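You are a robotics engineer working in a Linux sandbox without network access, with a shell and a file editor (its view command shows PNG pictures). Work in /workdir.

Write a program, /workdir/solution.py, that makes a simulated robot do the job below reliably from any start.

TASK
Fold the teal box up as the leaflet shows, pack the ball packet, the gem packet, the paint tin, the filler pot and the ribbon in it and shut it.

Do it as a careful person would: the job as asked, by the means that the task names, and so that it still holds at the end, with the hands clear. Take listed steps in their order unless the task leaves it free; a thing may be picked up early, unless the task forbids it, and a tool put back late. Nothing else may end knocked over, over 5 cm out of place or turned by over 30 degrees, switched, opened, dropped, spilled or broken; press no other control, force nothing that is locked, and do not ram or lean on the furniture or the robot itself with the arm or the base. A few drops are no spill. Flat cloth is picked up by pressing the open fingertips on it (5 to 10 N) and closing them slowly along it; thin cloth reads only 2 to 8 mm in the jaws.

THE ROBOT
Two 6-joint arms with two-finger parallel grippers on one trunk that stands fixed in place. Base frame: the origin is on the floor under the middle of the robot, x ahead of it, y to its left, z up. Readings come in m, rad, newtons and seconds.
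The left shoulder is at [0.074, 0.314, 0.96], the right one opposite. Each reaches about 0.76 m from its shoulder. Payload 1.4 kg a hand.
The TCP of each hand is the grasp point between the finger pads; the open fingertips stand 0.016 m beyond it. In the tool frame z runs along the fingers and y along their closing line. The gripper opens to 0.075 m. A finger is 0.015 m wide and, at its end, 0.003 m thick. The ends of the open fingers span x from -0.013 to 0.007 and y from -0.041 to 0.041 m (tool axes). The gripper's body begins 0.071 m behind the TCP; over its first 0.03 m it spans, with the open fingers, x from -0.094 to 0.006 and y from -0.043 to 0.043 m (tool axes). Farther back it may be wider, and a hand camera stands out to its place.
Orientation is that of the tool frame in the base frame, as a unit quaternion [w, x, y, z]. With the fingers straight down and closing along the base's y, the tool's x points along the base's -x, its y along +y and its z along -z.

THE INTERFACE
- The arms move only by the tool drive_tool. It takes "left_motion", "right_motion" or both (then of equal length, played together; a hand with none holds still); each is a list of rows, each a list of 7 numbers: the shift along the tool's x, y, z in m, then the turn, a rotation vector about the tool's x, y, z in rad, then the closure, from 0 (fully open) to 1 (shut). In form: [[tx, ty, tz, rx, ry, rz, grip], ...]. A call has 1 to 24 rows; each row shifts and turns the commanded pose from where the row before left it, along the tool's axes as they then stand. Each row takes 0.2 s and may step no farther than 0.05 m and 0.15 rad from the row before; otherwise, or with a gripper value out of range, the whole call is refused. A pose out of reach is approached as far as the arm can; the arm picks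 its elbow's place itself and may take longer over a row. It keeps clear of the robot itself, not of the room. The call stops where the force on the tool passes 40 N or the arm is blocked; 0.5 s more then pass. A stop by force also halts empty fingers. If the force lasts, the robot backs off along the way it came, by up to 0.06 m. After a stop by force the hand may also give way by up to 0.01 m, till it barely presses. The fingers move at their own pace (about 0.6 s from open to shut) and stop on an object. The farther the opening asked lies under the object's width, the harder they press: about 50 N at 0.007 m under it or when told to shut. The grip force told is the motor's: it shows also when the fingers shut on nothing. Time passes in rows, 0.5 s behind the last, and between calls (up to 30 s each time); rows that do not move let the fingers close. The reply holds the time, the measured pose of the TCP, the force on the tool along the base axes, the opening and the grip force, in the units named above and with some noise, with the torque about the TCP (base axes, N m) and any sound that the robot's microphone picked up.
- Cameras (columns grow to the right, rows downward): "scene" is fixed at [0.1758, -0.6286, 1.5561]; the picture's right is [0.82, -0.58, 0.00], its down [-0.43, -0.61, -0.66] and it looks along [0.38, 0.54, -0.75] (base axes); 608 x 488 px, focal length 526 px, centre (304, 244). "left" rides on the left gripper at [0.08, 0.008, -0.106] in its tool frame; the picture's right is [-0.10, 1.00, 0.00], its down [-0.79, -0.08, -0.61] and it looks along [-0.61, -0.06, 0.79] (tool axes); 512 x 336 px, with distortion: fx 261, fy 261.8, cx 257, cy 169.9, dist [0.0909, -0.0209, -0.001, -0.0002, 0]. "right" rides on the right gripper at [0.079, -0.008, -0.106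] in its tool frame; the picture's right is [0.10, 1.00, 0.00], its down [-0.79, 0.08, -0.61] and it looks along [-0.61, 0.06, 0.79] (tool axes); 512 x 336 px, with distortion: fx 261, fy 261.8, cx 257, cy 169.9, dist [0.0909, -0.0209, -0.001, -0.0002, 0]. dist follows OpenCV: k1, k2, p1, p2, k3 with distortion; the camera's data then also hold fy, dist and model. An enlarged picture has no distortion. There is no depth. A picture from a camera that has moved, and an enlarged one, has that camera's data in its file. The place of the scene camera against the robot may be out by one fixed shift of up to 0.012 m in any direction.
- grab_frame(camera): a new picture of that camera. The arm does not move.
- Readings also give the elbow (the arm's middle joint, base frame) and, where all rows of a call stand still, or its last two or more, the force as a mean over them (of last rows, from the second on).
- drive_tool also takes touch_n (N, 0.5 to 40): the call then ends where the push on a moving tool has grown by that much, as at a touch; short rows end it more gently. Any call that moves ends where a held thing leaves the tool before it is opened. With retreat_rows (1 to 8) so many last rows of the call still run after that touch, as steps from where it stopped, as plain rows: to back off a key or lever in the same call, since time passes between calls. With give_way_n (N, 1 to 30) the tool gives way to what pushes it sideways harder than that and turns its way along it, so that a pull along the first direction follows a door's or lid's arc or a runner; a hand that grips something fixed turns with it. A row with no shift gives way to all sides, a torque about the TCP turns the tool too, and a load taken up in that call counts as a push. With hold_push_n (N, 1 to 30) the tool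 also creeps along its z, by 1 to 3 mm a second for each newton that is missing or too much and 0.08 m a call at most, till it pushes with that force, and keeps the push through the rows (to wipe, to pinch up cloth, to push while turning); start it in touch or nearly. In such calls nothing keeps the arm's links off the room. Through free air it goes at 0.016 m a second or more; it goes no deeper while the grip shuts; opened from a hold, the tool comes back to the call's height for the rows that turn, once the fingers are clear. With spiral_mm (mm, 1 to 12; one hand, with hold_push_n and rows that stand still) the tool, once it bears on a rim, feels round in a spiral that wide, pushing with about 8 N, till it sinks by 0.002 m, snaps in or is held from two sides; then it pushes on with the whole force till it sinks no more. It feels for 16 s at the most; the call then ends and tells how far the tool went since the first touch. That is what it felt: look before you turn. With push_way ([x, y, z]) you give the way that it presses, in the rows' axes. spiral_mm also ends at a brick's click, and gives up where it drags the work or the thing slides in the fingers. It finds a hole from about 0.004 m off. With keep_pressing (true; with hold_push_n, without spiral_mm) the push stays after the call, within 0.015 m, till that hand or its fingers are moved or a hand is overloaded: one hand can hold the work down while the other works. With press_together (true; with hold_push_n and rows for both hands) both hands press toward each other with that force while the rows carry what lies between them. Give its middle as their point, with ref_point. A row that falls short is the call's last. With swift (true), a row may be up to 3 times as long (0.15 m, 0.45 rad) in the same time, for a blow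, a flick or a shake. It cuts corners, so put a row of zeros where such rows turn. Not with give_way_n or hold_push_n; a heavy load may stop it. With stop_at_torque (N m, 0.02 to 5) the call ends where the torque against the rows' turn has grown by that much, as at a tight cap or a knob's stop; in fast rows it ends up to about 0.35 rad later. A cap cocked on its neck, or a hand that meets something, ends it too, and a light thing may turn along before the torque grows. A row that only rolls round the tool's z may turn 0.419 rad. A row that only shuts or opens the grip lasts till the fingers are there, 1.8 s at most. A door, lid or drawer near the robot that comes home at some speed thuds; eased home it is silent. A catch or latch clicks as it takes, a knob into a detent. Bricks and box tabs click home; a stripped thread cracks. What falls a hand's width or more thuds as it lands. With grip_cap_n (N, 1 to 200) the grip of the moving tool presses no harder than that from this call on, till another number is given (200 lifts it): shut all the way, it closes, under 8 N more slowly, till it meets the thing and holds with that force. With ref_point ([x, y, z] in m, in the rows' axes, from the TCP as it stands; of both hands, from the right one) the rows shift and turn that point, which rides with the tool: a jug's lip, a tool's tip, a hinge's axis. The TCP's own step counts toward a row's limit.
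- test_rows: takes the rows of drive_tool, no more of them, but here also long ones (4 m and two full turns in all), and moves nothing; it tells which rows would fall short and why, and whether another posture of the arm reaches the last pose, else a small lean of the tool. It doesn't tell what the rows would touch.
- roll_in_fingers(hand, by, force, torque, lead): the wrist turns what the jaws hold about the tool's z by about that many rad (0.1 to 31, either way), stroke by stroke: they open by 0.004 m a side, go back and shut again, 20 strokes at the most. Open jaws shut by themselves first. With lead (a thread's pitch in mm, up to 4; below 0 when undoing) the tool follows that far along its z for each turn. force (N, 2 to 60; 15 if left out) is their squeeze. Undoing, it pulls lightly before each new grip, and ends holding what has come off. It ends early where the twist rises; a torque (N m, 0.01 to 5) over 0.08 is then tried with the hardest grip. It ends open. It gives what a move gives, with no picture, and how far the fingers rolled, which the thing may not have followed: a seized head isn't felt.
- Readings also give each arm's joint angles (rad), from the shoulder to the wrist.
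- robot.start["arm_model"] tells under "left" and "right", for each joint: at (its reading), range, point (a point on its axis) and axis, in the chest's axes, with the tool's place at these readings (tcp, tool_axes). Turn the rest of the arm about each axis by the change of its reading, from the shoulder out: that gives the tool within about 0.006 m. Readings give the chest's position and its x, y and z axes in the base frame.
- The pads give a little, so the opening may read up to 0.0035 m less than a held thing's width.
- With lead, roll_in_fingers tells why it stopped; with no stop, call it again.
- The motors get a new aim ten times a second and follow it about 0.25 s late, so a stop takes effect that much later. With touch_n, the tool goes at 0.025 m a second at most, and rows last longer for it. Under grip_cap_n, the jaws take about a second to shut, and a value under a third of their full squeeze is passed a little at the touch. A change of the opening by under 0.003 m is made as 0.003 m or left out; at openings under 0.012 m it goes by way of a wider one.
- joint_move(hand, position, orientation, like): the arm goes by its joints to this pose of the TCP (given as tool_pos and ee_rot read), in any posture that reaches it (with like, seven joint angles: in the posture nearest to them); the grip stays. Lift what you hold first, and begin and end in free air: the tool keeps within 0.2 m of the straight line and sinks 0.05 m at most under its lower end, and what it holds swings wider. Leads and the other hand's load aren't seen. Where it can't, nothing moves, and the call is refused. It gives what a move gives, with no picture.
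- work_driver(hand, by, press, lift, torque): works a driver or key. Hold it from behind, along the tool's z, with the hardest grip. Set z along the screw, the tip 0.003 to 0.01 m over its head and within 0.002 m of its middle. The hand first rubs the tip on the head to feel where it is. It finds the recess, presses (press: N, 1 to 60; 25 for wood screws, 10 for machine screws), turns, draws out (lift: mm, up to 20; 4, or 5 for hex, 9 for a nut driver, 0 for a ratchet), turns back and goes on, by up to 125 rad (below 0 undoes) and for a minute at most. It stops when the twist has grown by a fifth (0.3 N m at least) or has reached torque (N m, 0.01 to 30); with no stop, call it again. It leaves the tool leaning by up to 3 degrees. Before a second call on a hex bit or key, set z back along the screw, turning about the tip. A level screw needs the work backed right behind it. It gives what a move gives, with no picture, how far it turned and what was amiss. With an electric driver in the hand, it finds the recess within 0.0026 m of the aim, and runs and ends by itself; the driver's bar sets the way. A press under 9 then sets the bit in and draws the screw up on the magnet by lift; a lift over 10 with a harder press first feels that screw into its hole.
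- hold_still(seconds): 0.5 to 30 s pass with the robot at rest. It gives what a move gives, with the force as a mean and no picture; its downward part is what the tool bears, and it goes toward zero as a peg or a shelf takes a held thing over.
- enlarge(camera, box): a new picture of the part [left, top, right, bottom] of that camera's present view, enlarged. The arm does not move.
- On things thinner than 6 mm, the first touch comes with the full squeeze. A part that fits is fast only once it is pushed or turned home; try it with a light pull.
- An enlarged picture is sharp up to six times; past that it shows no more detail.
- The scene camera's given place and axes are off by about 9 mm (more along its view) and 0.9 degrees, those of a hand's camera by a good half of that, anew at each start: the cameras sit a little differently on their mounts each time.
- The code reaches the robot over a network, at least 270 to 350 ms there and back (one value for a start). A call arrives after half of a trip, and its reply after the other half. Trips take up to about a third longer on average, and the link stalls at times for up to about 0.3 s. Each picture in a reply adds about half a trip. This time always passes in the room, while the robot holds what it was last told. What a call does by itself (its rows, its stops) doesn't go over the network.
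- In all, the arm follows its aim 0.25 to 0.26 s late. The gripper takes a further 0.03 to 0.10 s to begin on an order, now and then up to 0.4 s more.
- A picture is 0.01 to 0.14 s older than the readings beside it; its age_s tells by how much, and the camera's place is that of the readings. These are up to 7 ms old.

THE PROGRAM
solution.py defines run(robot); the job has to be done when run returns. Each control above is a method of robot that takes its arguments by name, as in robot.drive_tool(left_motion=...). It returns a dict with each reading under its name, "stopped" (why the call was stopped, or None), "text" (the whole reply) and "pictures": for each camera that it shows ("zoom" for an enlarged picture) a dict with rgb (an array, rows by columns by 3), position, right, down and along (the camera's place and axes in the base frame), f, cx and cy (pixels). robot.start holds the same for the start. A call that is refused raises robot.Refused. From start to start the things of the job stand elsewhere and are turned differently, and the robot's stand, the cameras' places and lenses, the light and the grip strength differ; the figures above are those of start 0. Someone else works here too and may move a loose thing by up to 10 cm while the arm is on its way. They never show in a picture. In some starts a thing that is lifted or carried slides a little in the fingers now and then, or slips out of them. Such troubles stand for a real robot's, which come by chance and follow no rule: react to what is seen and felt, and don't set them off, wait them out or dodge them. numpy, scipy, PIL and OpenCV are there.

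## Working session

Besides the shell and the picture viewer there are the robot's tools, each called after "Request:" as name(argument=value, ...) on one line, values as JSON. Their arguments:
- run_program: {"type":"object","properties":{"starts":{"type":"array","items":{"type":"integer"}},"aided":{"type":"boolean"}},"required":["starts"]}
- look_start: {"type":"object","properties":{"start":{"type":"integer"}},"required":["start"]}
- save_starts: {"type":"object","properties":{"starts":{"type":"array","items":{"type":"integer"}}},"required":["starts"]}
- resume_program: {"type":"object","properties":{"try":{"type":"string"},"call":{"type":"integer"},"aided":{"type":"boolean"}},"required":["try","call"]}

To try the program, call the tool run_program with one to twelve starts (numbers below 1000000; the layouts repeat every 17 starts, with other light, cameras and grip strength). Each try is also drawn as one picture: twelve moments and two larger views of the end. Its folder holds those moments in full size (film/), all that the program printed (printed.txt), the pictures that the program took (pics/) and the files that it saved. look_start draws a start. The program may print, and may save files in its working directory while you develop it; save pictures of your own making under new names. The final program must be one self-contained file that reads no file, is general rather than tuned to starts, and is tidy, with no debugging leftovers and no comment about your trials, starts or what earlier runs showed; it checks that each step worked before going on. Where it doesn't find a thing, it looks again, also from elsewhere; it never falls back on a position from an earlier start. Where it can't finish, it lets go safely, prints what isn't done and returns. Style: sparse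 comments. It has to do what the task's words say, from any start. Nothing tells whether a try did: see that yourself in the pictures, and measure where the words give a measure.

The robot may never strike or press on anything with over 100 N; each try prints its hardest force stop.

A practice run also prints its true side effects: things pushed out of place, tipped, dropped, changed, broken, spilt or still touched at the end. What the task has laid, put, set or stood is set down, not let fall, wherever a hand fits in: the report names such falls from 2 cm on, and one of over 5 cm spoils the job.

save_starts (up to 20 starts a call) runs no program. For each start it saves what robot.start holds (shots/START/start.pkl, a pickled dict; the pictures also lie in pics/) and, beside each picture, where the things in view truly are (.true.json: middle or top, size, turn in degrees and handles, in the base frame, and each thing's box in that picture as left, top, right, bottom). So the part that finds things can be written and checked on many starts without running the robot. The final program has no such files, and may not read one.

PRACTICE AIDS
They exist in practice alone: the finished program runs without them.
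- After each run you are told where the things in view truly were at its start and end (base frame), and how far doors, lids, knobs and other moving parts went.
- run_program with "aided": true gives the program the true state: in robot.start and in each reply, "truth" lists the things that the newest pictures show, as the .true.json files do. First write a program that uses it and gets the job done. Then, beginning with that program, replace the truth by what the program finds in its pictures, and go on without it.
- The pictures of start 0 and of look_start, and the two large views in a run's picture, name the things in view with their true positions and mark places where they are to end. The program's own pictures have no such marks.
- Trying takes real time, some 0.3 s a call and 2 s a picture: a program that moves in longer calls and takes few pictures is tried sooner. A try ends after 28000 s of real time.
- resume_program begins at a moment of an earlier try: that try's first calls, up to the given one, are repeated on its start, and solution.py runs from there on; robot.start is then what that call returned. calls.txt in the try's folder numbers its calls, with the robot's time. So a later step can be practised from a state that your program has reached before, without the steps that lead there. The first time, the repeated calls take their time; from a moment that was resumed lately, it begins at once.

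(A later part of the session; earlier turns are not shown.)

```bash
cd /workdir && cat src/e_watch.py src/f_fold.py
```

```text
class Ground:
    """Where the table is free, by the votes of several views."""

    CELL = 0.005
    XS, YS = np.arange(0.15, 0.75, CELL), np.arange(-0.7, 0.4, CELL)

    def __init__(self, views):
        points = np.stack(np.broadcast_arrays(self.XS[:, None], self.YS, TABLE), -1)
        red, _, blue = np.moveaxis([view.rgb for view in views], -1, 0)
        warmth = (red - blue).clip(0) / np.sqrt(red + 10)
        flat = (warmth > 0.55 * np.percentile(warmth, 96)) | (np.array([view.teal for view in views]) > 0.15)
        past_fingers = cv2.erode(np.float32(np.sum(flat, 0) > 1), np.ones((7, 7)))
        seen = free = 0
        for view, mask in zip(views, flat):
            uv = view.project(points)
            steep = (view.eye[2] - TABLE) / np.linalg.norm(points - view.eye, axis=-1)
            vote = steep ** 8 * view.holds(uv) * sample(past_fingers, uv)
            seen, free = seen + vote, free + vote * sample(np.float32(mask), uv)
        self.blocked = cv2.medianBlur(np.float32(free < 0.55 * seen), 3)
        off_table = self.blocked[:, (self.YS > -0.45) & (self.YS < -0.08)].mean(1) > 0.25
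        self.edge = self.XS[off_table & (self.XS < 0.42)].max(initial=0.15) + self.CELL / 2
        self.blocked[self.XS < self.edge + 0.015] = 0

    def spot(self, ideal, support, parts):
        """The spot nearest to the ideal one that is support behind the table's edge and has these rectangles free."""
        def cost(spot):
            x, y = self.XS - spot[0], self.YS - spot[1]
            hits = sum(self.blocked[(x > x0) & (x < x1)][:, (y > y0) & (y < y1)].sum() for x0, x1, y0, y1 in parts)
            overhang = max(0, self.edge + support - spot[0])
            return 0.01 * hits + 30 * overhang + np.hypot(2 * (spot[0] - ideal[0]), spot[1] - ideal[1])

        shifts = itertools.product(np.arange(-0.04, 0.061, self.CELL), np.arange(-0.2, 0.001, self.CELL))
        return (*min((np.add(ideal, shift) for shift in shifts), key=cost), 0.0)


class Watch(Rig):
    """Keeps track of the box."""

    PARKS = {"left": (0.29, 0.48, 0.96), "right": (0.29, -0.48, 0.96)}
    # fingertips (x; y from the box's middle; height), the camera's side, and where the fingers point
    STUDIES = {
        "right": [(0.34, -0.02, 0.19, 180, 0.1, 0), (0.40, 0.03, 0.16, 250, 0, 0.2), (0.33, 0.08, 0.15, 215, 0.2, 0.4),
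                  (0.45, 0.04, 0.13, 170, 0.45, 0), (0.40, 0.04, 0.11, 125, 0, -0.1), (0.38, -0.12, 0.17, 95, 0.1, -0.2),
                  (0.32, -0.13, 0.11, 150, -0.2, -0.2), (0.44, -0.18, 0.12, 190, 0.3, -0.3),
                  (0.36, -0.22, 0.12, 230, -0.3, 0), (0.44, -0.16, 0.15, 275, 0.3, 0.1),
                  (0.35, -0.05, 0.11, 265, -0.35, 0.1), (0.32, -0.06, 0.12, 185, 0, 0.5)],
        "left": [(0.40, 0.24, 0.19, 90, 0.1, -0.35), (0.33, 0.16, 0.16, 130, 0.1, -0.1), (0.45, 0.20, 0.13, 60, 0, -0.3),
                 (0.42, 0.12, 0.12, 175, 0.3, -0.5), (0.32, 0.10, 0.13, 200, 0, -0.2), (0.34, 0.02, 0.15, 160, 0.3, -0.4),
                 (0.40, 0.06, 0.12, 100, 0.35, -0.3), (0.36, 0.24, 0.12, 105, -0.25, -0.1), (0.31, 0.17, 0.11, 170, -0.2, 0),
                 (0.44, 0.28, 0.13, 70, -0.1, -0.6)],
    }

    def __init__(self, robot):
        super().__init__(robot)
        self.box = Box(lying(0.43, -0.25, 0))
        # the range of each crease that has moved unseen, and other states that the box may have sprung to
        self.unsure, self.rivals = {}, []
        self.ground = self.scene_pose = self.home = None

    def scene(self):
        view = View(self.robot.grab_frame(camera="scene")["pictures"]["scene"])
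        view.pose = view.read if self.scene_pose is None else self.scene_pose
        return view

    def clear_height(self):
        """A height that clears the box, wherever its unsure creases stand."""
        ranges = itertools.product(*(np.linspace(low, high, 4) for low, high in self.unsure.values()))
        boxes = [self.box.folded(dict(zip(self.unsure, angles))) for angles in ranges]
        top = max(apply(T, corners)[:, 2].max() for box in boxes for T, corners in zip(box.frames.values(), HULLS))
        return max(TABLE + 0.085, top + (0.02 if self.unsure else 0.035))

    def go(self, hand, pose, width=None, over=None):
        self.travel(hand, pose, width, over or self.clear_height())

    def park(self, hand, over=None):
        pose = tool(-Z, -X, np.array(self.PARKS[hand.name]))
        if gap(pose, hand.want)[0] > 0.01:
            self.go(hand, pose, OPENING, over)

    def levelled(self):
        return self.box.moved(lying(*self.box.spot))

    def look(self, hand):
        """Takes the box's state from this hand's camera, if the picture settles it."""
        view = self.view(hand)
        states = [({}, self.unsure), *self.rivals]
        tried = [(find_box(self.levelled().folded(fold), view, unsure), unsure) for fold, unsure in states]
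        enough = max(fit.merit for fit, _ in tried) - 20
        fits = [fit for fit, unsure in tried if fit.good and fit.merit > enough and all(map(fit.shows, unsure))]
        if fits:
            self.box, self.unsure, self.rivals = max(fits, key=lambda fit: fit.merit).box, {}, []
        return bool(fits)

    def glance(self):
        """Takes the box's rough place from the scene camera."""
        play = LYING * [1, 1, 8, 1, 1, 1]
        fit = find_box(self.levelled(), self.scene(), self.unsure, play, 0.25, 0.8)
        if fit.count > 60 and fit.share > 0.5:
            self.box = self.box.moved(lying(*fit.box.spot))

    def search(self, hand):
        """Looks at the box from several sides until it is seen."""
        for _ in range(2):
            crease = next(reversed(self.unsure), "base")
            middle = apply(self.box.frames[crease], np.r_[PANELS[crease][3].mean(0), 0])
            middle = np.r_[(2 * middle[:2] + self.box.pose[:2, 3]) / 3, self.clear_height() + 0.04]
            for lean, distance in ((0.15, 0.07), (0.4, 0.14)):
                poses = [tool(-Z - lean * side, side, middle + distance * side) for side in map(heading, np.arange(8) * np.pi / 4)]
                poses = [T for T in poses if hand.ease(T) > 0.03 and T[0, 3] < self.box.spot[0] + 0.08]
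                for pose in sorted(poses, key=lambda T: gap(T, hand.want)[1]):
                    self.go(hand, pose, 0)
                    if self.look(hand):
                        return
            self.glance()
        raise Trouble("the box can't be made out")

    def see(self, hand):
        if not self.look(hand):
            self.search(hand)

    def lies_at(self, spot, leeway):
        shift, turn = gap(self.box.pose, lying(*spot))
        return shift < leeway and turn < 6 * leeway

    def hover(self, hand, pose, width, over=None):
        """Goes to a pose that is a function of the box, and makes sure from there that the box is where it was."""
        for _ in range(5):
            if self.home and not self.lies_at(self.home, 0.03):
                raise Trouble("the box has been moved")
            aimed = pose()
            self.go(hand, aimed, width, over)
            if not self.look(hand):
                before = None if self.unsure else self.box.pose
                self.search(hand)
                if before is not None and gap(before, self.box.pose)[0] < 0.005:
                    self.go(hand, pose(), width, over)
                    return
            elif gap(aimed, pose())[0] < 0.015:
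                return
        raise Trouble("the box doesn't stay in its place")

    def study(self, hand, leeway):
        """Learns the arm's errors from many views of the box; leeway is how well its place is known."""
        views, sightings, spot = [], [], self.box.spot
        for x, y, z, cam, *lean in self.STUDIES[hand.name]:
            point = np.array([x, spot[1] + y, TABLE + z])
            out = unit((point - hand.chain.point[0]) * [1, 1, 0])
            poses = [tool([*lean, -1] + 0.12 * k * out, heading(cam * RAD), point - 0.025 * k * out) for k in range(4)]
            pose = hand.easiest(poses, lambda pose: [pose], 0.03)
            if hand.ease(pose) < 0.03:
                continue
            self.go(hand, pose, OPENING)
            views.append(self.view(hand))
            fit = find_box(self.box, views[-1], None, LOOSE, reaches=(40, 30, 20, 12, 8, 5, 3, 2, 2))
            if fit.good and fit.count > 75:
                sightings.append((views[-1], fit))
                if len(sightings) in (1, 4):
                    self.box = self.box.moved(lying(*hand.calibrate(sightings, spot, leeway)[0]))
        if len(sightings) < 6:
            raise Trouble("too few views show the box")
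        spot, misses = hand.calibrate(sightings, spot, leeway)
        self.box = self.box.moved(lying(*spot))
        if np.sort(misses)[-2] > 0.008:
            hand.errors = hand.PRIOR.copy()
            hand.yield_to_stop()
            raise Trouble("the views of the box disagree")
        for view in views:
            view.pose = hand.camera(view)
        return views

    def survey(self):
        self.park(self.left)
        self.glance()
        views = self.study(self.right, 0.03)
        for x, y, lean in ((0.37, 0.04, 0), (0.48, 0, 0.25), (0.47, -0.15, 0.2), (0.36, -0.3, -0.2)):
            self.go(self.right, tool([lean, 0, -1], -X, np.array([x, y, TABLE + 0.19])))
            views.append(self.view(self.right))
        self.ground = Ground(views)
        view = self.scene()
        fit = find_box(self.box, view, None, LOOSE * [0.4, 0.4, 0.4, 0.1, 0.1, 0.1])
        if fit.good:
            self.scene_pose = self.box.pose @ inv(fit.box.pose) @ view.pose


class Pinch:
    """Jaws that stand across a crease: one finger beside it, the other at the free panel's edge.

    A flat panel is rolled up a little by its edge, a half-raised one is hoisted into the jaws and turned,
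    and a standing one is pushed over while its edge slides up the pad."""

    def __init__(self, box, crease, along, cam, goal=150, slant=4):
        _, hinge, self.axis, outline = PANELS[crease]
        self.box, self.cam, self.goal = box, cam, goal * RAD
        self.out = np.cross(Z, self.axis)
        self.hinge = hinge + np.abs(self.axis) * along
        self.length = (outline @ self.out[:2]).max() - hinge @ self.out
        self.start = max(0, box.fold[crease]) * RAD
        sliding = self.start > 52 * RAD and goal > 130 and crease != "far"
        self.way = "roll" if self.start < 12 * RAD else "slide" if sliding else "hoist"
        span = self.length * np.cos(self.start) + CARD / 2 * np.sin(self.start)
        self.inset = {"roll": 0.003, "hoist": 0.005, "slide": min(0.044, 0.071 - span)}[self.way]
        self.force = box.pose[:3, :3] @ {"roll": -24 * Z - 3 * self.out, "hoist": -7 * Z, "slide": -21 * Z}[self.way]
        # a roll begins aslant, the outer finger lower by about the card's thickness
        self.upright = -slant * RAD if self.way == "roll" else 0
        self.wide = min(OPENING, self.inset + span + 0.006)
        self.side = -np.sign(np.cross(-Z, cam) @ self.out)

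    def at(self, width):
        return TIP + Y * self.side * width / 2

    def pose(self, lean, width, height=0.0, sprung=0.0):
        """sprung is the share of its own slope that the lid still has."""
        point = self.hinge - self.inset * self.out + Z * CARD / 2
        if point[1] < PANELS["back"][1][1]:
            point = apply(about(PANELS["back"][1], -X * sprung * self.box.fold["back"] * RAD), point)
        point[2] += height + 0.003 * max(0, np.sin(lean))
        return self.box.pose @ tool(np.sin(lean) * self.out - np.cos(lean) * Z, self.cam, point, self.at(width))

    def width(self, angle, lean):
        c, d, rest = CARD / 2, self.inset, angle - lean
        if rest < np.pi / 2:
            return self.length * np.cos(rest) + c * np.sin(rest) + d * np.cos(lean) - c * np.sin(lean)
        return (c + d * np.sin(angle) + c * np.cos(angle)) / np.sin(rest)

    def stroke(self, most):
        """Leans and openings that push a standing panel over."""
        goal = min(self.goal, np.arccos(np.clip((0.004 - self.inset * np.cos(most)) / self.length, -1, 1)) + most)
        angles = np.linspace(self.start, goal, 2 + int((goal - self.start) / (3 * RAD)))
        leans = np.clip((angles - max(self.start, 60 * RAD)) / 2.2, 0, most)
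        return [(lean, self.width(angle, lean)) for angle, lean in zip(angles, leans)]

    def hoisted(self, angle):
        """Pose and opening of jaws that have the panel at this angle, its edge stuck to one pad."""
        depth = min(self.length * np.sin(self.start) - CARD / 2, self.length / 2)
        a = min(angle, np.pi / 2)
        width = (depth * np.cos(a) + CARD) / np.sin(a)
        across = self.length * np.cos(a) + CARD / 2 * np.sin(a) - width / 2
        height = self.length * np.sin(max(self.start, min(a - 8 * RAD, 60 * RAD))) - depth
        point = self.hinge + across * self.out + Z * height
        return self.box.pose @ about(self.hinge, self.axis * (angle - a)) @ tool(-Z, self.cam, point), width

    def key_poses(self, lean):
        last = (self.hoisted((90 + lean) * RAD)[0] if self.way == "hoist"
                else (self.pose(lean * RAD, 0.06), self.force, self.at(0.06)))
        return [self.pose(0, OPENING, 0.08, 1), (self.pose(0, self.wide), self.force, self.at(self.wide)), last]


class Folder(Watch):
    """Folds single panels."""

    def __init__(self, robot):
        super().__init__(robot)
        self.held, self.lean = None, 0

    def seize(self):
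        for _ in range(3):
            self.grip(self.right, 0)
            if 0.0003 < self.right.opening < 0.006:
                return
        raise Trouble("the card isn't in the fingers")

    def let_go(self, width=0.03, back=0.045):
        self.grip(self.right, width)
        self.move(self.right, backed(self.right.want, back))
        self.drop_hold()

    def drop_hold(self):
        if self.held and not self.locked:
            self.box = self.box.folded(self.held[1])
        self.held = None

    @property
    def locked(self):
        return self.clicks >= 2

    def turn(self, pose, start, goal, rest):
        """Holds a seized panel bent for a while, and lets it back before letting go."""
        self.move(self.right, [pose(angle) for angle in np.linspace(start, goal, 16)], speed=0.08)
        self.wait(7)
        self.move(self.right, [pose(angle) for angle in np.linspace(goal, rest, 8)], speed=0.08)

    def roll(self, p, most):
        hand, lean = self.right, p.upright
        width = p.width(p.start, lean)
        self.move(hand, [p.pose(lean, width)] * 6, width - 0.008, p.force, p.at(width), cap=8)
        for _ in range(5):
            width = hand.opening
            self.move(hand, [p.pose(lean, width)] * 3, width - 0.004, p.force, p.at(width))
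            if hand.squeeze > 14:
                break
        self.move(hand, [p.pose(most / 2, width), p.pose(most, width)], width - 0.009, p.force, p.at(width), turn=0.35, cap=16)
        self.wait(6)
        self.release(p, most)

    def push_over(self, p, most):
        stroke = p.stroke(most)
        for part in (stroke[i:i + 12] for i in range(0, len(stroke), 12)):
            self.move(self.right, [p.pose(*way) for way in part], [width - 0.001 for _, width in part], p.force,
                      p.at(part[-1][1]), turn=0.15)
        self.wait(7)
        self.release(p, stroke[-1][0])

    def release(self, p, lean):
        widths = list(np.linspace(self.right.opening, OPENING, 5))
        self.move(self.right, [p.pose(lean, width) for width in widths], widths, 0.6 * p.force, self.right.at)
        self.move(self.right, [p.pose(lean, OPENING, 0.003), p.pose(0, OPENING, 0.006)])

    def hoist(self, p, most):
        angles = np.arctan(1 / np.linspace(1 / np.tan(p.start), 0.05, 12))
        low, high = ([p.hoisted(angle) for angle in part] for part in (angles[angles < 0.7], angles[angles >= 0.7]))
        if low:
            self.move(self.right, [pose for pose, _ in low], [width for _, width in low], p.force, speed=0.025)
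        self.move(self.right, [pose for pose, _ in high], 0, 0.3 * p.force, speed=0.015, cap=15)
        self.move(self.right, self.right.want, cap=15)
        self.seize()
        self.turn(lambda angle: p.hoisted(angle * RAD)[0], 90, min(p.goal / RAD, 90 + most / RAD), 85)
        self.grip(self.right, 0.04)

    def pinch(self, p):
        hand, lean = self.right, p.upright
        most = hand.easiest(range(57 if p.way == "hoist" else 36, 20, -3), p.key_poses, 0.035) * RAD
        slopes = np.linspace(1, 0, 5) if p.box.fold["back"] > 3 else [0]
        self.move(hand, p.pose(lean, p.wide, 0.058 if p.start > 0.2 else 0.03, slopes[0]), p.wide, settle=1)
        self.move(hand, [p.pose(lean, p.wide, 0.004, s) for s in slopes], speed=0.08, settle=2)
        self.move(hand, p.pose(lean, p.wide, -0.004), speed=0.03)
        try:
            self.move(hand, p.pose(lean, p.wide), force=p.force, at=p.at(p.wide))
            {"roll": self.roll, "hoist": self.hoist, "slide": self.push_over}[p.way](p, most)
        except Trouble as trouble:
            print(f"A pinch is broken off: {trouble}")
            self.move(hand, [raised(hand.want, 0.004)] * 3, min(OPENING, hand.opening + 0.03))
        shifts = [p.pose(0, 0, 0, s)[:3, 3] - p.pose(0, 0)[:3, 3] for s in slopes[::-1]]
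        self.move(hand, [frame(None, shift) @ hand.want for shift in shifts], speed=0.08)
        self.move(hand, [raised(hand.want, 0.03), p.pose(0, OPENING, 0.08, 1)], [hand.width, OPENING])

    def crease(self, name, site, least, wanted=0):
        """Bends a crease till it stays at the least angle, once more if it is short of the wanted one."""
        def plan():
            return Pinch(self.box, name, *site, slant=slant)

        for slant in (4, 3, 4, 2.2) * 3:
            self.hover(self.right, lambda: plan().pose(0, OPENING, 0.08, 1), OPENING)
            angle = self.box.fold[name]
            if angle >= max(least, wanted):
                return
            if self.box.spot[0] < self.ground.edge + 0.015:
                raise Trouble("the box is too near the table's edge")
            wanted *= angle < least
            self.unsure = {"back": (0, 36)} if self.box.fold["back"] > 3 and "back" in lineage(name) else {}
            self.unsure[name] = max(-4, angle - 15), 110
            self.pinch(plan())
        raise Trouble(f"the {name} panel doesn't stay up")

    def side_site(self, sides):
        options = [(side, (along, cam)) for along in (0, -0.04) for side in sides for cam in (-Y, Y)]
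        return self.right.easiest(options, lambda o: Pinch(self.box, o[0], *o[1]).key_poses(33), 0.15)

    def side_grip(self, side, along, tilt, cam, angle=None):
        """The pose in the box's frame of a hand that holds a side wall by its faces."""
        s = SIDES[side]
        grip = tool([-s * np.cos(tilt * RAD), np.sin(tilt * RAD), 0], cam, np.array([s * 0.1095, along, 0]))
        return Box(np.eye(4), {side: self.box.fold[side] if angle is None else angle}).frames[side] @ grip

    def take_side(self, grips, *poses):
        """Seizes a side wall in the easiest of these ways, given the poses that the box is to have."""
        def key_poses(how):
            grip = self.side_grip(*how, 89)
            return [backed(self.box.pose @ grip, 0.05)] + [T @ grip for T in (self.box.pose, *poses)]

        def entry(angle):
            return self.box.pose @ frame(self.side_grip(side, *how, angle)[:3, :3], self.side_grip(side, *how)[:3, 3])

        side, *how = self.right.easiest(list(itertools.product(*grips)), key_poses, 0.1)
        angle = self.right.easiest((None, 89, 100), lambda angle: [backed(entry(angle), 0.05)], 0.02)
        self.hover(self.right, lambda: backed(entry(angle), 0.05), 0.036)
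        self.move(self.right, entry(angle), settle=1)
        self.seize()
        self.held = self.side_grip(side, *how, 89), {side: self.box.fold[side]}
        self.box = self.box.folded({side: 89})
        self.carry(np.eye(4))

    def carry(self, *tilts, speed=0.06):
        """Moves the box in the right hand through these poses, given in the frame in which it lies."""
        self.move(self.right, [self.box.pose @ T @ self.held[0] for T in tilts], speed=speed, turn=5 * speed, settle=1)

    def slide(self, spot):
        self.box, self.home = self.box.moved(lying(*spot)), None
        self.carry(np.eye(4))

    def bring(self, spot, sides=tuple(SIDES), leeway=0.012):
        """Slides the box to a spot by a side wall that stands."""
        self.home = None
        for more in (0, 0.003, 0.006, 0.009):
            if self.lies_at(spot, leeway + more):
                self.home = spot
                return
            self.park(self.left)
            self.take_side([sides, (0, -0.04), (0, 20), (-Y, Y)], lying(*spot), raised(lying(*spot), 0.05))
            self.slide(spot)
            self.let_go()
            self.see(self.right)
        raise Trouble("the box can't be brought to a free spot")

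    def flat_spot(self, support=0.045):
        return self.ground.spot((0.40, -0.17), support, [(-0.14, 0.147, -0.15, 0.15), (-0.09, 0.09, 0.15, 0.22),
                                                         (-0.06, 0.13, 0.22, 0.27), (-0.13, 0.135, -0.35, -0.15)])

    def tray_spot(self, support=0.06):
        return self.ground.spot((0.39, -0.03), support, [(-0.095, 0.105, -0.15, 0.15), (-0.13, 0.135, -0.35, -0.15)])
```

```bash
cd /workdir && cat src/i_shut.py src/j_run.py
```

```text
class Closer(Packer):
    """Shuts the lid with the right hand while the left one steadies the box."""

    LID = "back", "lid", "flap"

    def steady(self):
        """The left hand holds the box down with the front wall's top edge in the gap between its fingers."""
        def pose(y, z):
            return self.astride([-0.045, y, z], 58, 0.013, 1)

        for _ in range(3):
            self.hover(self.left, lambda: pose(0.125, 0.095), 0.013)
            self.move(self.left, pose(0.098, 0.051), settle=2)
            self.move(self.left, pose(0.084, 0.051), speed=0.03, settle=1)
            self.move(self.left, pose(0.084, 0.038), speed=0.03)
            self.move(self.left, pose(0.085, 0.042), force=-9 * Z - Y)
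            say('steady', (apply(inv(self.box.pose) @ self.left.pose, TIP) * 1e3))
            if self.left.pose[2, 3] > self.left.want[2, 3] - 0.012:
                return
            self.unsteady()
        raise Trouble("the box can't be steadied")

    def unsteady(self):
        self.move(self.left, self.left.want)
        self.move(self.left, raised(backed(self.left.want, 0.04), 0.015))

    def prop(self):
        """Lifts the lid by its flap so that it stays off the table, in line with the back wall and with the flap half folded."""
        def pose(angles):
            grip = tool([np.sin(lean * RAD), np.cos(lean * RAD), 0], -X, np.array([0.025, -0.325, 0]))
            return self.box.folded(dict(zip(self.LID, angles))).frames["flap"] @ grip

        def now():
            return [self.box.fold[name] for name in self.LID]

        for _ in range(4):
            back, lid, flap = now()
            if back + 0.75 * lid > 15 and lid < 22 and flap < 74:
                return
            goal = 84, -0.5 * max(0, lid - 8), np.interp(flap, (50, 66, 72, 93), (66, 66, 52, 35))
            for lean in (15, 22, 30, 38):
                if min(self.right.ease(T) for T in (backed(pose(now()), 0.06), pose(now()), pose(goal))) > 0.07:
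                    break
            self.hover(self.right, lambda: backed(pose(now()), 0.06), 0.04)
            self.move(self.right, pose(now()), settle=1)
            start, end = now(), (max(30, back), 0.25 * lid, 62)
            self.unsure = {"back": (0, end[0] + 15), "lid": (min(lid, 0) - 3, lid + 5), "flap": (40, 95)}
            self.grip(self.right, 0.015)
            self.seize()
            self.move(self.right, list(map(pose, np.linspace(start, goal, 10))), force=-2 * Y, speed=0.1)
            self.wait(5)
            self.move(self.right, list(map(pose, np.linspace(goal, end, 8))), speed=0.1)
            self.let_go(0.04, 0.06)
            self.box = self.box.folded(dict(zip(self.LID, end)))
            self.see(self.right)
        raise Trouble("the lid can't be set up for shutting")

    def on_lid(self, back, lid, tilt, depth=22):
        """The open right hand whose rear finger pushes the lid: by its edge while that is low, then on its outer face."""
        panel = Box(np.eye(4), {"back": back, "lid": lid}).frames["lid"]
        if back + lid < 90 - tilt:
            point = apply(panel, [0, -0.3034, -CARD / 2]) - rot(X * tilt * RAD) @ Z * depth / 1000
        else:
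            point = apply(panel, [0, depth / 1000 - 0.3024, -CARD / 2])
        return self.astride(point, -tilt, OPENING, -1, self.lean)

    def tucking(self, lid, tilt, flap, lever, slack=0):
        """Pose and opening of the right hand with one finger on the flap and the other on the lid, or slack from it."""
        frames = Box(np.eye(4), {"back": 85, "lid": lid, "flap": flap}).frames
        point = apply(frames["flap"], [0.01, -0.3024 - lever / 1000, -CARD / 2])
        normal, across = frames["lid"][:3, 2], rot(X * tilt * RAD) @ -Y
        width = (apply(frames["lid"], [0, -0.25, -CARD / 2]) - point) @ normal / (across @ normal)
        width = min(OPENING, width + slack / 1000)
        return self.astride(point, -tilt, width, 1, self.lean), width

    def pushing(self, back, lid):
        slopes = 109, 124, 134, 144, 151
        tilt, depth = (np.interp(back + lid, slopes, values) for values in ((35, 30, 22, 12, 5), (22, 25, 30, 32, 35)))
        return self.on_lid(back, lid, tilt, depth)

    @property
    def slope(self):
        return self.box.fold["back"] + self.box.fold["lid"]

    def lose_lid(self):
        """From here on the lid may stand anywhere, with its flap free or tucked in."""
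        self.box = self.box.folded({"back": 60, "lid": 45})
        self.unsure = {"back": (15, 92), "lid": (-4, 90), "flap": (50, 100)}
        self.rivals = [({"back": 88, "flap": 89, "near wing": 89, "far wing": 89}, {"lid": (70, 96)})]

    def held_up(self, limit):
        lag = self.right.pose[2, 3] - self.right.want[2, 3]
        say('lag', lag)
        return lag > limit

    def swing_lid(self):
        def behind():
            return self.pushing(self.box.fold["back"], self.box.fold["lid"]) @ frame(None, -0.015 * Y)

        # the flap is tucked by what is seen from where the hand then is, as the arm's errors change with its posture
        if self.slope < 100:
            self.hover(self.right, lambda: raised(self.tucking(71, -9, 114, 25)[0], 0.02), OPENING)
        from_above = self.box.pose
        self.hover(self.right, lambda: backed(behind(), 0.06), OPENING)
        self.move(self.right, behind(), speed=0.08, settle=1)
        back, lid = self.box.fold["back"], np.clip(self.box.fold["lid"], 0, 61)
        way = [(angle, lid) for angle in np.arange(89, back, -10)[::-1]] + [(89, angle) for angle in np.arange(62, lid, -9)[::-1]]
        self.lose_lid()
        self.move(self.right, [self.pushing(*angles) for angles in way], speed=0.08, settle=1)
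        if self.held_up(0.012):
            raise Trouble("the wings don't go in")
        if gap(from_above, self.box.pose)[0] < 0.016:
            self.box = self.box.moved(from_above)

    def curl(self, steps):
        for step in steps:
            pose, width = self.tucking(*step)
            self.move(self.right, [pose] * 2, width, -1.5 * Y * (step[2] > 90), speed=0.04, settle=2)
            say('tuck', step)

    def tuck(self):
        """Curls the flap under, so that it enters behind the front wall as the lid comes down."""
        for more, afresh in ((0, True), (8, False), (16, False), (10, True), (20, False)):
            if afresh:
                self.move(self.right, self.pushing(89, 62), speed=0.04)
                self.curl([(66, 0, 66, 34), (67, -4, 83, 28), (69, -7, 100, 25), (71, -9, 114 + more, 25), (74, -10, 117 + more, 24)])
            else:
                # a flap that has landed on the wall stays there till it is shoved off
                self.curl([(78, -10, flap, 27, 12) for flap in (75, 95, 110, 117 + more)])
            self.curl([(78, -10, 117 + more, 24), (82, -10, 116 + more, 20)])
            if more or not self.held_up(0.007):
                self.curl([(84, -10, 113, 18)])
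                self.move(self.right, self.on_lid(89, 80, -5, 52), OPENING, speed=0.04, settle=1)
                self.move(self.right, self.on_lid(89, 85, 10, 52), speed=0.04)
                if not self.held_up(0.007):
                    return
            self.move(self.right, self.on_lid(89, 75, -10, 52), OPENING, speed=0.04, settle=1)
        raise Trouble("the flap doesn't go in")

    def press(self):
        for step in ((89, 87, 15), (90, 90, 15), (90, 92, 15)):
            self.move(self.right, self.on_lid(*step, 52), speed=0.04, settle=1)
            if self.held_up(0.015):
                raise Trouble("the lid doesn't go down")
        self.wait(15)
        self.move(self.right, raised(self.right.want, 0.09), speed=0.04)

    def shut(self):
        hand = self.right
        if self.unsure:
            self.search(hand)
        if self.slope > 175:
            return
        if self.box.fold["back"] < 60:
            self.bring(self.tray_spot(0.082))
        self.park(hand)
        self.steady()
        if self.slope > 100:
            self.lose_lid()
            self.search(hand)
        if self.slope < 100:
            for side in SIDES:
                if self.box.fold[side + " back ear"] < 78:
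                    self.ear(side + " back ear", 78, 110)
            self.prop()
        for self.lean in (0, 8, 14, 20):
            if min(hand.ease(T) for T in (self.pushing(25, 0), self.pushing(89, 10), self.tucking(82, -10, 116, 20)[0])) > 0.07:
                break
        if self.slope < 168:
            self.swing_lid()
            self.tuck()
        else:
            self.go(hand, raised(self.on_lid(89, 81, 10, 52), 0.02), OPENING)
            self.lose_lid()
        self.press()
        self.unsteady()
        self.park(self.left, TABLE + 0.11)
        self.search(hand)
        if self.slope < 175:
            raise Trouble("the lid doesn't stay shut")


class Job(Closer):
    def steps(self):
        return [("finding the box", self.survey),
                ("the side walls", self.sides),
                ("gauging the left arm", self.gauge_left),
                ("the ears", self.ears),
                ("the front wall", self.front),
                ("the wall's top", self.top),
                ("the inner wall", self.tray),
                ("the back wall", self.back),
                ("the wings and the flap", self.wings),
                ("packing", self.pack),
                ("shutting the lid", self.shut)]

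    def withdraw(self):
        """Lets go and lifts both hands clear."""
        waiting = list(self.hands)
        for hand in self.hands[::-1] * 3:
            if hand in waiting:
                try:
                    if apply(hand.want, TIP)[2] < self.clear_height():
                        self.travel(hand, hand.want, min(OPENING, hand.opening + 0.02))
                    self.park(hand)
                    waiting.remove(hand)
                except Trouble as trouble:
                    print(f"The {hand.name} hand can't withdraw: {trouble}")
        self.drop_hold()

    def attempt(self, name, step):
        for _ in range(5):
            try:
                step()
                return True
            except (Trouble, self.robot.Refused) as trouble:
                print(f"Trouble with {name}: {trouble}")
                self.withdraw()
        return False


def run(robot):
    job = Job(robot)
    steps = job.steps()
    while steps and job.attempt(*steps[0]):
        steps.pop(0)
    job.withdraw()
    print("Not done: " + ", ".join(name for name, _ in steps) if steps else "The box is folded, packed and shut.")
```

```bash
cd /workdir && cat src/h_pack.py
```

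```text
BOARD = TABLE + 0.008


class Block:
    """An upright block, or a cylinder if it has no width; its pose is the middle of its bottom."""

    def __init__(self, length, width, height, pose=None):
        self.size = np.array([length, width or length, height]) / 1000
        self.radius = 0 if width else self.size[0] / 2
        self.pose = pose

    def beside(self, points):
        q = np.abs(points[..., :2]) - self.size[:2] / 2 + self.radius
        return np.linalg.norm(q.clip(0), axis=-1) + q.max(-1).clip(None, 0) - self.radius

    def distance(self, points):
        points = apply(inv(self.pose), points)
        return np.maximum(self.beside(points), points[..., 2] - self.size[2])

    def outline(self):
        ways = np.array([heading(a) for a in np.arange(16) * np.pi / 8])
        return (ways if self.radius else (1.5 * ways).clip(-1, 1)) * self.size / 2


class Item(Block):
    """A thing to pack; slot is its x, y and turn in the box, rim the edge of its top that has another colour."""

    def __init__(self, name, size, colour, slot, rim=0.0):
        super().__init__(*size)
        self.name, self.dimensions, self.colour, self.rim = name, size, colour, rim
        self.slot = frame(rot(Z * slot[2] * RAD), [slot[0] / 1000, slot[1] / 1000, CARD / 2])

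    def matches(self, view, box, near, span):
        """The best few scores and poses of the item in a view, in the plane of near and within span of it."""
        cell, turn = (0.001, 2) if span < 0.03 else (0.0025, 12)
        edge, half = round(span / cell), round(0.05 / cell)
        steps = np.arange(-edge - half, edge + half + 1) * cell
        grid = np.stack(np.broadcast_arrays(steps[:, None], steps, self.size[2]), -1)
        points = apply(near, grid)
        uv = view.project(points)
        rgb, seen = sample(view.rgb, uv), view.holds(uv)
        card = np.zeros(seen.shape)
        card[seen] = box.hit(view.eye, points[seen] - view.eye)[0]
        seen, masks = card > 0.97, colours(rgb)
        pale = masks["white"] | masks["wood"] & np.isfinite(card)
        value = np.float32(rgb.max(-1) * (masks[self.colour] | pale) * seen)
        brightest = np.maximum(cv2.dilate(value, np.ones((int(0.03 / cell),) * 2)), 0.7 * np.percentile(view.rgb.max(-1), 90))
        top = (10 * (value / brightest - 0.68)).clip(-1, 1)
        if self.colour != "white":
            top = np.where(masks[self.colour] & (value > 0.55 * brightest), 1, top)
        top = cv2.morphologyEx(np.float32(top), cv2.MORPH_CLOSE, np.ones((2 * int(0.003 / cell) + 1,) * 2)) * seen
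        # the item's side may have any colour
        eye, patch = apply(inv(near), view.eye), grid[edge:-edge, edge:-edge]
        side = eye * self.size[2] / eye[2] * (span < 0.05)
        yaws, scores = [0] if self.radius else np.arange(-90, 90, turn) * RAD, []
        for yaw in yaws:
            away = [self.beside((patch - share * side) @ rot(Z * yaw)) for share in (0, 0.5, 1)]
            inside = (-(away[0] + self.rim) / 0.002).clip(0, 1)
            outside = (np.min(away, 0) / 0.002).clip(0, 1) * (np.min(away, 0) < 0.007)
            kernel = np.float32(inside / inside.sum() - outside / outside.sum()) / 2
            agree, shown = (cv2.matchTemplate(np.float32(image), k, cv2.TM_CCORR)
                            for image, k in ((top, kernel), (seen, np.abs(kernel))))
            scores.append(agree / np.maximum(shown, 0.5) - 0.7 * (1 - shown))
        best, which = np.max(scores, 0), np.argmax(scores, 0)
        peaks = np.argwhere(best == cv2.dilate(best, np.ones((int(0.04 / cell),) * 2)))
        return [(best[i, j], near @ frame(rot(Z * yaws[which[i, j]]), [(i - edge) * cell, (j - edge) * cell, 0]))
                for i, j in sorted(peaks, key=lambda peak: -best[tuple(peak)])[:3]]

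    def shade(self, view, pose):
        """The colour that the view shows on the item; a bright top may be washed out."""
        points = [apply(pose, self.outline() * share + Z * self.size[2] * level)
                  for share in (0.2, 0.4, 0.6, 0.8) for level in (1, 0.6, 0.2)]
        masks = colours(sample(view.rgb, view.project(np.array(points))))
        colour = max(("purple", "pink", "yellow"), key=lambda name: masks[name].mean())
        return colour if masks[colour].mean() > 0.08 else "white"

    def on_wood(self, view, pose):
        around = apply(pose, self.outline() * 1.5)
        return colours(sample(view.rgb, view.project(around)))["wood"].mean() > 0.6


class Packer(Builder):
    """Packs the things with the left hand."""

    PAD = TIP - 0.004 * Z
    WALLS = ((2.8, 170, 53, 81.5, 0), (2.8, 170, 53, -81.5, 0), (164, 10, 54, 0, 83), (164, 2.8, 50, 0, -83.5))

    def __init__(self, robot):
        super().__init__(robot)
        self.items = [Item("ball packet", (58, 40, 21), "white", (38, 26, 0)),
                      Item("gem packet", (46, 34, 18), "purple", (-42, -4, 0)),
                      Item("paint tin", (45, None, 21), "white", (-30, 41, 0), 0.0035),
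                      Item("filler pot", (48, None, 21), "yellow", (-27, -51, 0)),
                      Item("ribbon", (44, None, 18), "pink", (30, -27, 0))]
        self.seats = {}

    def obstacles(self, item):
        for other in self.items:
            if other.name in self.seats:
                other.pose = self.box.pose @ self.seats[other.name]
        walls = [Block(*size, self.box.pose @ frame(None, [x / 1000, y / 1000, 0])) for *size, x, y in self.WALLS]
        return walls + [other for other in self.items if other is not item and other.pose is not None]

    def clearance(self, item, points):
        near = [block for block in self.obstacles(item) if block.distance(points.reshape(-1, 3)[::17]).min() < 0.06]
        return np.min([block.distance(points).min(-1) for block in near] + [np.ones(points.shape[:-2])], 0)

    def margin(self, points, back=0.082):
        """How far these points keep from where the wings, the flap and the back wall are to be."""
        x, y, _ = np.moveaxis(apply(inv(self.box.pose), points), -1, 0)
        return np.minimum(0.073 - np.abs(x), np.minimum(0.069 - y, y + back)).min(-1)

    def packed(self, item):
        if item.name not in self.seats:
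            return False
        others = self.obstacles(item)[len(self.WALLS):]
        outline = apply(item.pose, item.outline())
        # the back wall shoves in what stands out a little there
        return self.margin(outline, 0.094) > -0.002 and all(other.distance(outline).min() > -0.004 for other in others)

    def reaching(self, point, bearing, tilt, roll=0):
        """The hand with its pads at the point, its camera towards the bearing and its top tilted that way."""
        cam = heading(bearing)
        return tool(-Z - np.tan(tilt * RAD) * cam + np.tan(roll * RAD) * np.cross(Z, cam), cam, point, self.PAD)

    def spot_item(self, item, view, near, span):
        """Takes an item's place from a view, be it in the box, on the board or on the table."""
        found = []
        for score, pose in item.matches(view, self.box, frame(None, [*near[:2], BOARD]), span):
            if score > 0.45 and item.shade(view, pose) == item.colour:
                boxed = self.margin(pose[None, :3, 3]) > -0.005
                height = self.box.pose[2, 3] + CARD / 2 if boxed else TABLE if item.on_wood(view, pose) else BOARD
                alike = [(*other.matches(view, self.box, frame(None, [*pose[:2, 3], height]), 0.014)[0], other)
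                         for other in self.items if other.colour == item.colour]
                score, pose, best = max(alike, key=lambda match: match[0])
                if best is item and score > (0.64 if boxed else 0.86 if span > 0.05 and item.colour == "white" else 0.7):
                    found.append((score, pose, boxed))
        if not found:
            return False
        item.score, item.pose, boxed = max(found, key=lambda match: match[0])
        self.seats.pop(item.name, None)
        if boxed:
            self.seats[item.name] = inv(self.box.pose) @ item.pose
        return True

    def overview(self, wanted):
        """Looks over the table and into the box until these items are seen."""
        hand, wanted = self.left, list(wanted)
        x, y, _ = self.box.spot
        stations = [(0.36, 0.22), (0.38, 0.10), (0.38, 0.34), (0.46, 0.2), (0.29, 0.2), (x - 0.03, y + 0.03), (x - 0.05, y - 0.03)]
        for station, turn in [(station, turn) for turn in (0, -0.9) for station in stations]:
            point = np.array([*station, TABLE + 0.17])
            poses = [self.reaching(point, self.inward(point) + turn, tilt) for tilt in (-10, 0, 10, 20, 30)]
            self.go(hand, hand.easiest(poses, lambda pose: [pose]), 0)
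            view = self.view(hand)
            for item in list(wanted):
                near, span = ((0.48, 0.15), 0.28) if item.pose is None else (item.pose[:2, 3], 0.28 if turn else 0.15)
                if self.spot_item(item, view, near, span):
                    wanted.remove(item)
            if not wanted:
                return
        raise Trouble(f"the {wanted[0].name} isn't to be seen")

    def inward(self, point):
        x, y, _ = self.left.chain.point[0] - point
        return np.arctan2(y, x)

    def inspect(self, item):
        """Looks at an item from as steeply above as the arm allows."""
        point = item.pose[:3, 3]
        poses = [backed(self.reaching(point, self.inward(point) + turn, tilt), 0.115)
                 for tilt in (0, 8, 16, 24, 32) for turn in (0, -0.8, 0.8, -1.5)]
        poses = [raised(pose, max(0, TABLE + 0.085 - pose[2, 3])) for pose in poses]
        self.travel(self.left, self.left.easiest(poses, lambda pose: [pose]), OPENING, TABLE + 0.085)
        if self.margin(point[None]) > -0.04:
            self.look(self.left)
        if not self.spot_item(item, self.view(self.left), point, 0.04):
            self.overview([item])

    def plan_pick(self, item):
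        """The hand's pose, the item's width in the jaws and their opening."""
        middle = apply(item.pose, Z * item.size[2] / 2)
        yaw = np.arctan2(item.pose[1, 0], item.pose[0, 0])
        options = []
        turns, offsets = (range(0, 360, 15), [0]) if item.radius else (range(0, 360, 90), (0, 0.011))
        for turn, offset, tilt, roll in itertools.product(turns, offsets, (0, 10, 18, 25, 31, 37, 43), (0, -10, 10)):
            pose = self.reaching(middle + offset * heading(yaw + turn * RAD), yaw + turn * RAD, tilt, roll)
            across = item.size[0 if turn % 180 else 1]
            cost = 0.0002 * abs(tilt - 20) + 0.0004 * abs(roll) + 0.4 * (across - item.size[1]) + 0.15 * offset
            cost -= 0.001 * np.cos(yaw + turn * RAD - self.inward(middle))
            for width in (min(OPENING, across + 0.022), across + 0.009):
                room = self.clearance(item, apply(pose, hand_hull(width)))
                options.append((cost - min(room, 0.006) - 0.4 * (width - across), pose, across, width))
        for _, pose, across, width in sorted(options, key=lambda option: option[0]):
            if min(self.left.ease(T) for T in (pose, backed(pose, 0.08), raised(pose, 0.01))) > 0.03:
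                return pose, across, width
        raise Trouble(f"the {item.name} is out of reach")

    def plan_place(self, item, hold, across):
        """The hand's pose that sets the item down near its slot, with room for the fingers; hold is the item in the hand."""
        steps = np.arange(-0.104, 0.105, 0.004)
        places = apply(self.box.pose, item.slot[:3, 3] + [(x, y, 0) for x in steps for y in steps])
        places = places[self.margin(places[:, None]) > item.size[1] / 2]
        away = np.linalg.norm(apply(inv(self.box.pose @ item.slot), places), axis=1)
        awaited = [Block(*other.dimensions, self.box.pose @ other.slot) for other in self.items
                   if other is not item and other.name not in self.seats]
        picked, options = np.arctan2(-hold[0, 2], -hold[2, 2]) / RAD, []
        for bearing, tilt in itertools.product(np.arange(45, 226, 15) * RAD + self.box.spot[2], (10, 17, 24)):
            if abs(tilt - picked) > 21:
                continue
            pose = self.reaching(np.zeros(3), bearing, tilt)
            outline = apply(pose @ hold, item.outline())
            shift = -np.r_[outline[:, :2].mean(0), outline[:, 2].min()]
            feet = places[:, None] + (outline + shift) * [1, 1, 0]
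            room = np.minimum(self.margin(feet) + 0.002, self.clearance(item, feet))
            free = np.flatnonzero(room > 0)
            if len(free):
                hull = apply(pose, hand_hull(across + 0.008)) + shift
                room = np.minimum(room[free], self.clearance(item, places[free, None] + hull)).clip(None, 0.007)
                crowding = sum((0.01 - block.distance(feet[free]).min(1)).clip(0) for block in awaited)
                costs = 0.15 * away[free] + 0.5 * crowding + 0.00008 * abs(tilt - picked) - room - 3 * room.clip(None, 0)
                options += [(costs[i], frame(None, places[free[i]] + shift) @ pose) for i in np.argsort(costs)[:6]]
        for _, pose in sorted(options, key=lambda option: option[0]):
            if min(self.left.ease(pose), self.left.ease(raised(pose, 0.06))) > 0.03:
                return pose
        raise Trouble(f"there is no room for the {item.name}")

    def approach(self, item, pose, width):
        """Brings the fingers close to the item, and tells whether it still lies there."""
        self.move(self.left, backed(pose, 0.036), width, speed=0.08, settle=2)
        score, found = item.matches(self.view(self.left), self.box, frame(None, item.pose[:3, 3]), 0.014)[0]
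        say('close', item.name, float(score), (found[:2, 3] - item.pose[:2, 3]) * 1e3)
        return score > 0.6 and gap(found, item.pose)[0] < 0.008

    def pick(self, item):
        """Gives the hand's pose as it closed on the item, and the item's width in the jaws."""
        hand, doubted = self.left, False
        for _ in range(7):
            pose, across, width = self.plan_pick(item)
            seen, above = item.pose, backed(pose, 0.085)
            self.travel(hand, hand.lifted(above, TABLE + 0.075 - above[2, 3]), OPENING, TABLE + 0.085)
            if not self.spot_item(item, self.view(hand), seen[:3, 3], 0.03):
                self.overview([item])
            elif gap(seen, item.pose)[0] < 0.012:
                pose, across, width = self.plan_pick(item)
                if gap(pose, above)[1] < 0.3:
                    self.plan_place(item, inv(pose) @ item.pose, across)
                    if self.approach(item, pose, width) or doubted:
                        break
                    self.move(hand, hand.lifted(hand.want, 0.045), speed=0.08)
                    doubted = True
        else:
            raise Trouble(f"the {item.name} doesn't stay in its place")
        self.move(hand, pose, speed=0.05, settle=1)
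        hand.cap = 9
        self.grip(hand, 0)
        self.wait(0.5)
        return pose, across

    def holding(self, across, leeway=0.007):
        return across - 0.007 < self.left.opening < across + leeway

    def lower(self, pose):
        self.move(self.left, self.left.lifted(pose, 0.03), speed=0.06, settle=2)
        self.move(self.left, raised(pose, 0.009), speed=0.03)

    def set_down(self, pose, across):
        hand = self.left
        self.move(hand, raised(pose, -0.001), speed=0.03, settle=1)
        self.grip(hand, across + 0.008)
        self.move(hand, hand.lifted(pose, 0.03), speed=0.05)

    def transfer(self, item):
        hand = self.left
        origin, across = self.pick(item)
        hold, boxed = inv(origin) @ item.pose, item.name in self.seats
        if boxed:
            self.unsure = {side + " back ear": (50, 100) for side in SIDES}
        try:
            if not self.holding(across):
                raise Trouble("the fingers have missed")
            if boxed and not self.holding(across, 0.0008):
                self.grip(hand, across + 0.01)
                raise Trouble("the fingers have caught the card too")
            self.move(hand, [hand.lifted(origin, height) for height in (0.03, 0.075)], speed=0.08)
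            if not self.holding(across):
                raise Trouble("it has slipped")
            self.hover(hand, lambda: hand.lifted(self.plan_place(item, hold, across), 0.072), 0, TABLE + 0.08)
            place = self.plan_place(item, hold, across)
            item.pose = frame(None, (place @ hold)[:3, 3])
            self.seats.pop(item.name, None)
            self.travel(hand, hand.lifted(place, 0.072), 0)
            if not self.holding(across):
                raise Trouble("it has slipped")
            self.lower(place)
            if hand.pose[2, 3] > place[2, 3] + 0.016:
                raise Trouble("something is in the way")
            self.set_down(place, across)
        except Trouble as trouble:
            print(f"Trouble with the {item.name}: {trouble}")
            if self.holding(across):
                item.pose = origin @ hold
                self.travel(hand, hand.lifted(origin, 0.075), 0, TABLE + 0.08)
                self.lower(origin)
                self.set_down(origin, across)
            else:
                self.grip(hand, min(OPENING, hand.opening + 0.008))
        finally:
            hand.cap = 200
        self.move(hand, hand.lifted(hand.want, TABLE + 0.09 - hand.want[2, 3]), speed=0.1)

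    def pack(self):
        spot = self.tray_spot(0.082)
        if np.linalg.norm(spot[:2] - self.left.chain.point[0, :2]) > 0.53:
            spot = self.ground.spot((0.35, -0.03), 0.07, [(-0.1, 0.1, -0.15, 0.11), (-0.1, 0.1, -0.35, -0.15)])
        self.bring(spot)
        self.park(self.right)
        self.home = None
        self.overview([item for item in self.items if item.name not in self.seats] or self.items[:1])
        for item in self.items * 2:
            for _ in range(5):
                if self.packed(item):
                    break
                self.transfer(item)
                self.inspect(item)
            else:
                raise Trouble(f"the {item.name} doesn't get into the box")
        for item in self.items:
            self.inspect(item)
        loose = [item.name for item in self.items if not self.packed(item)]
        if loose:
            raise Trouble(f"the {loose[0]} doesn't lie in the box")
```

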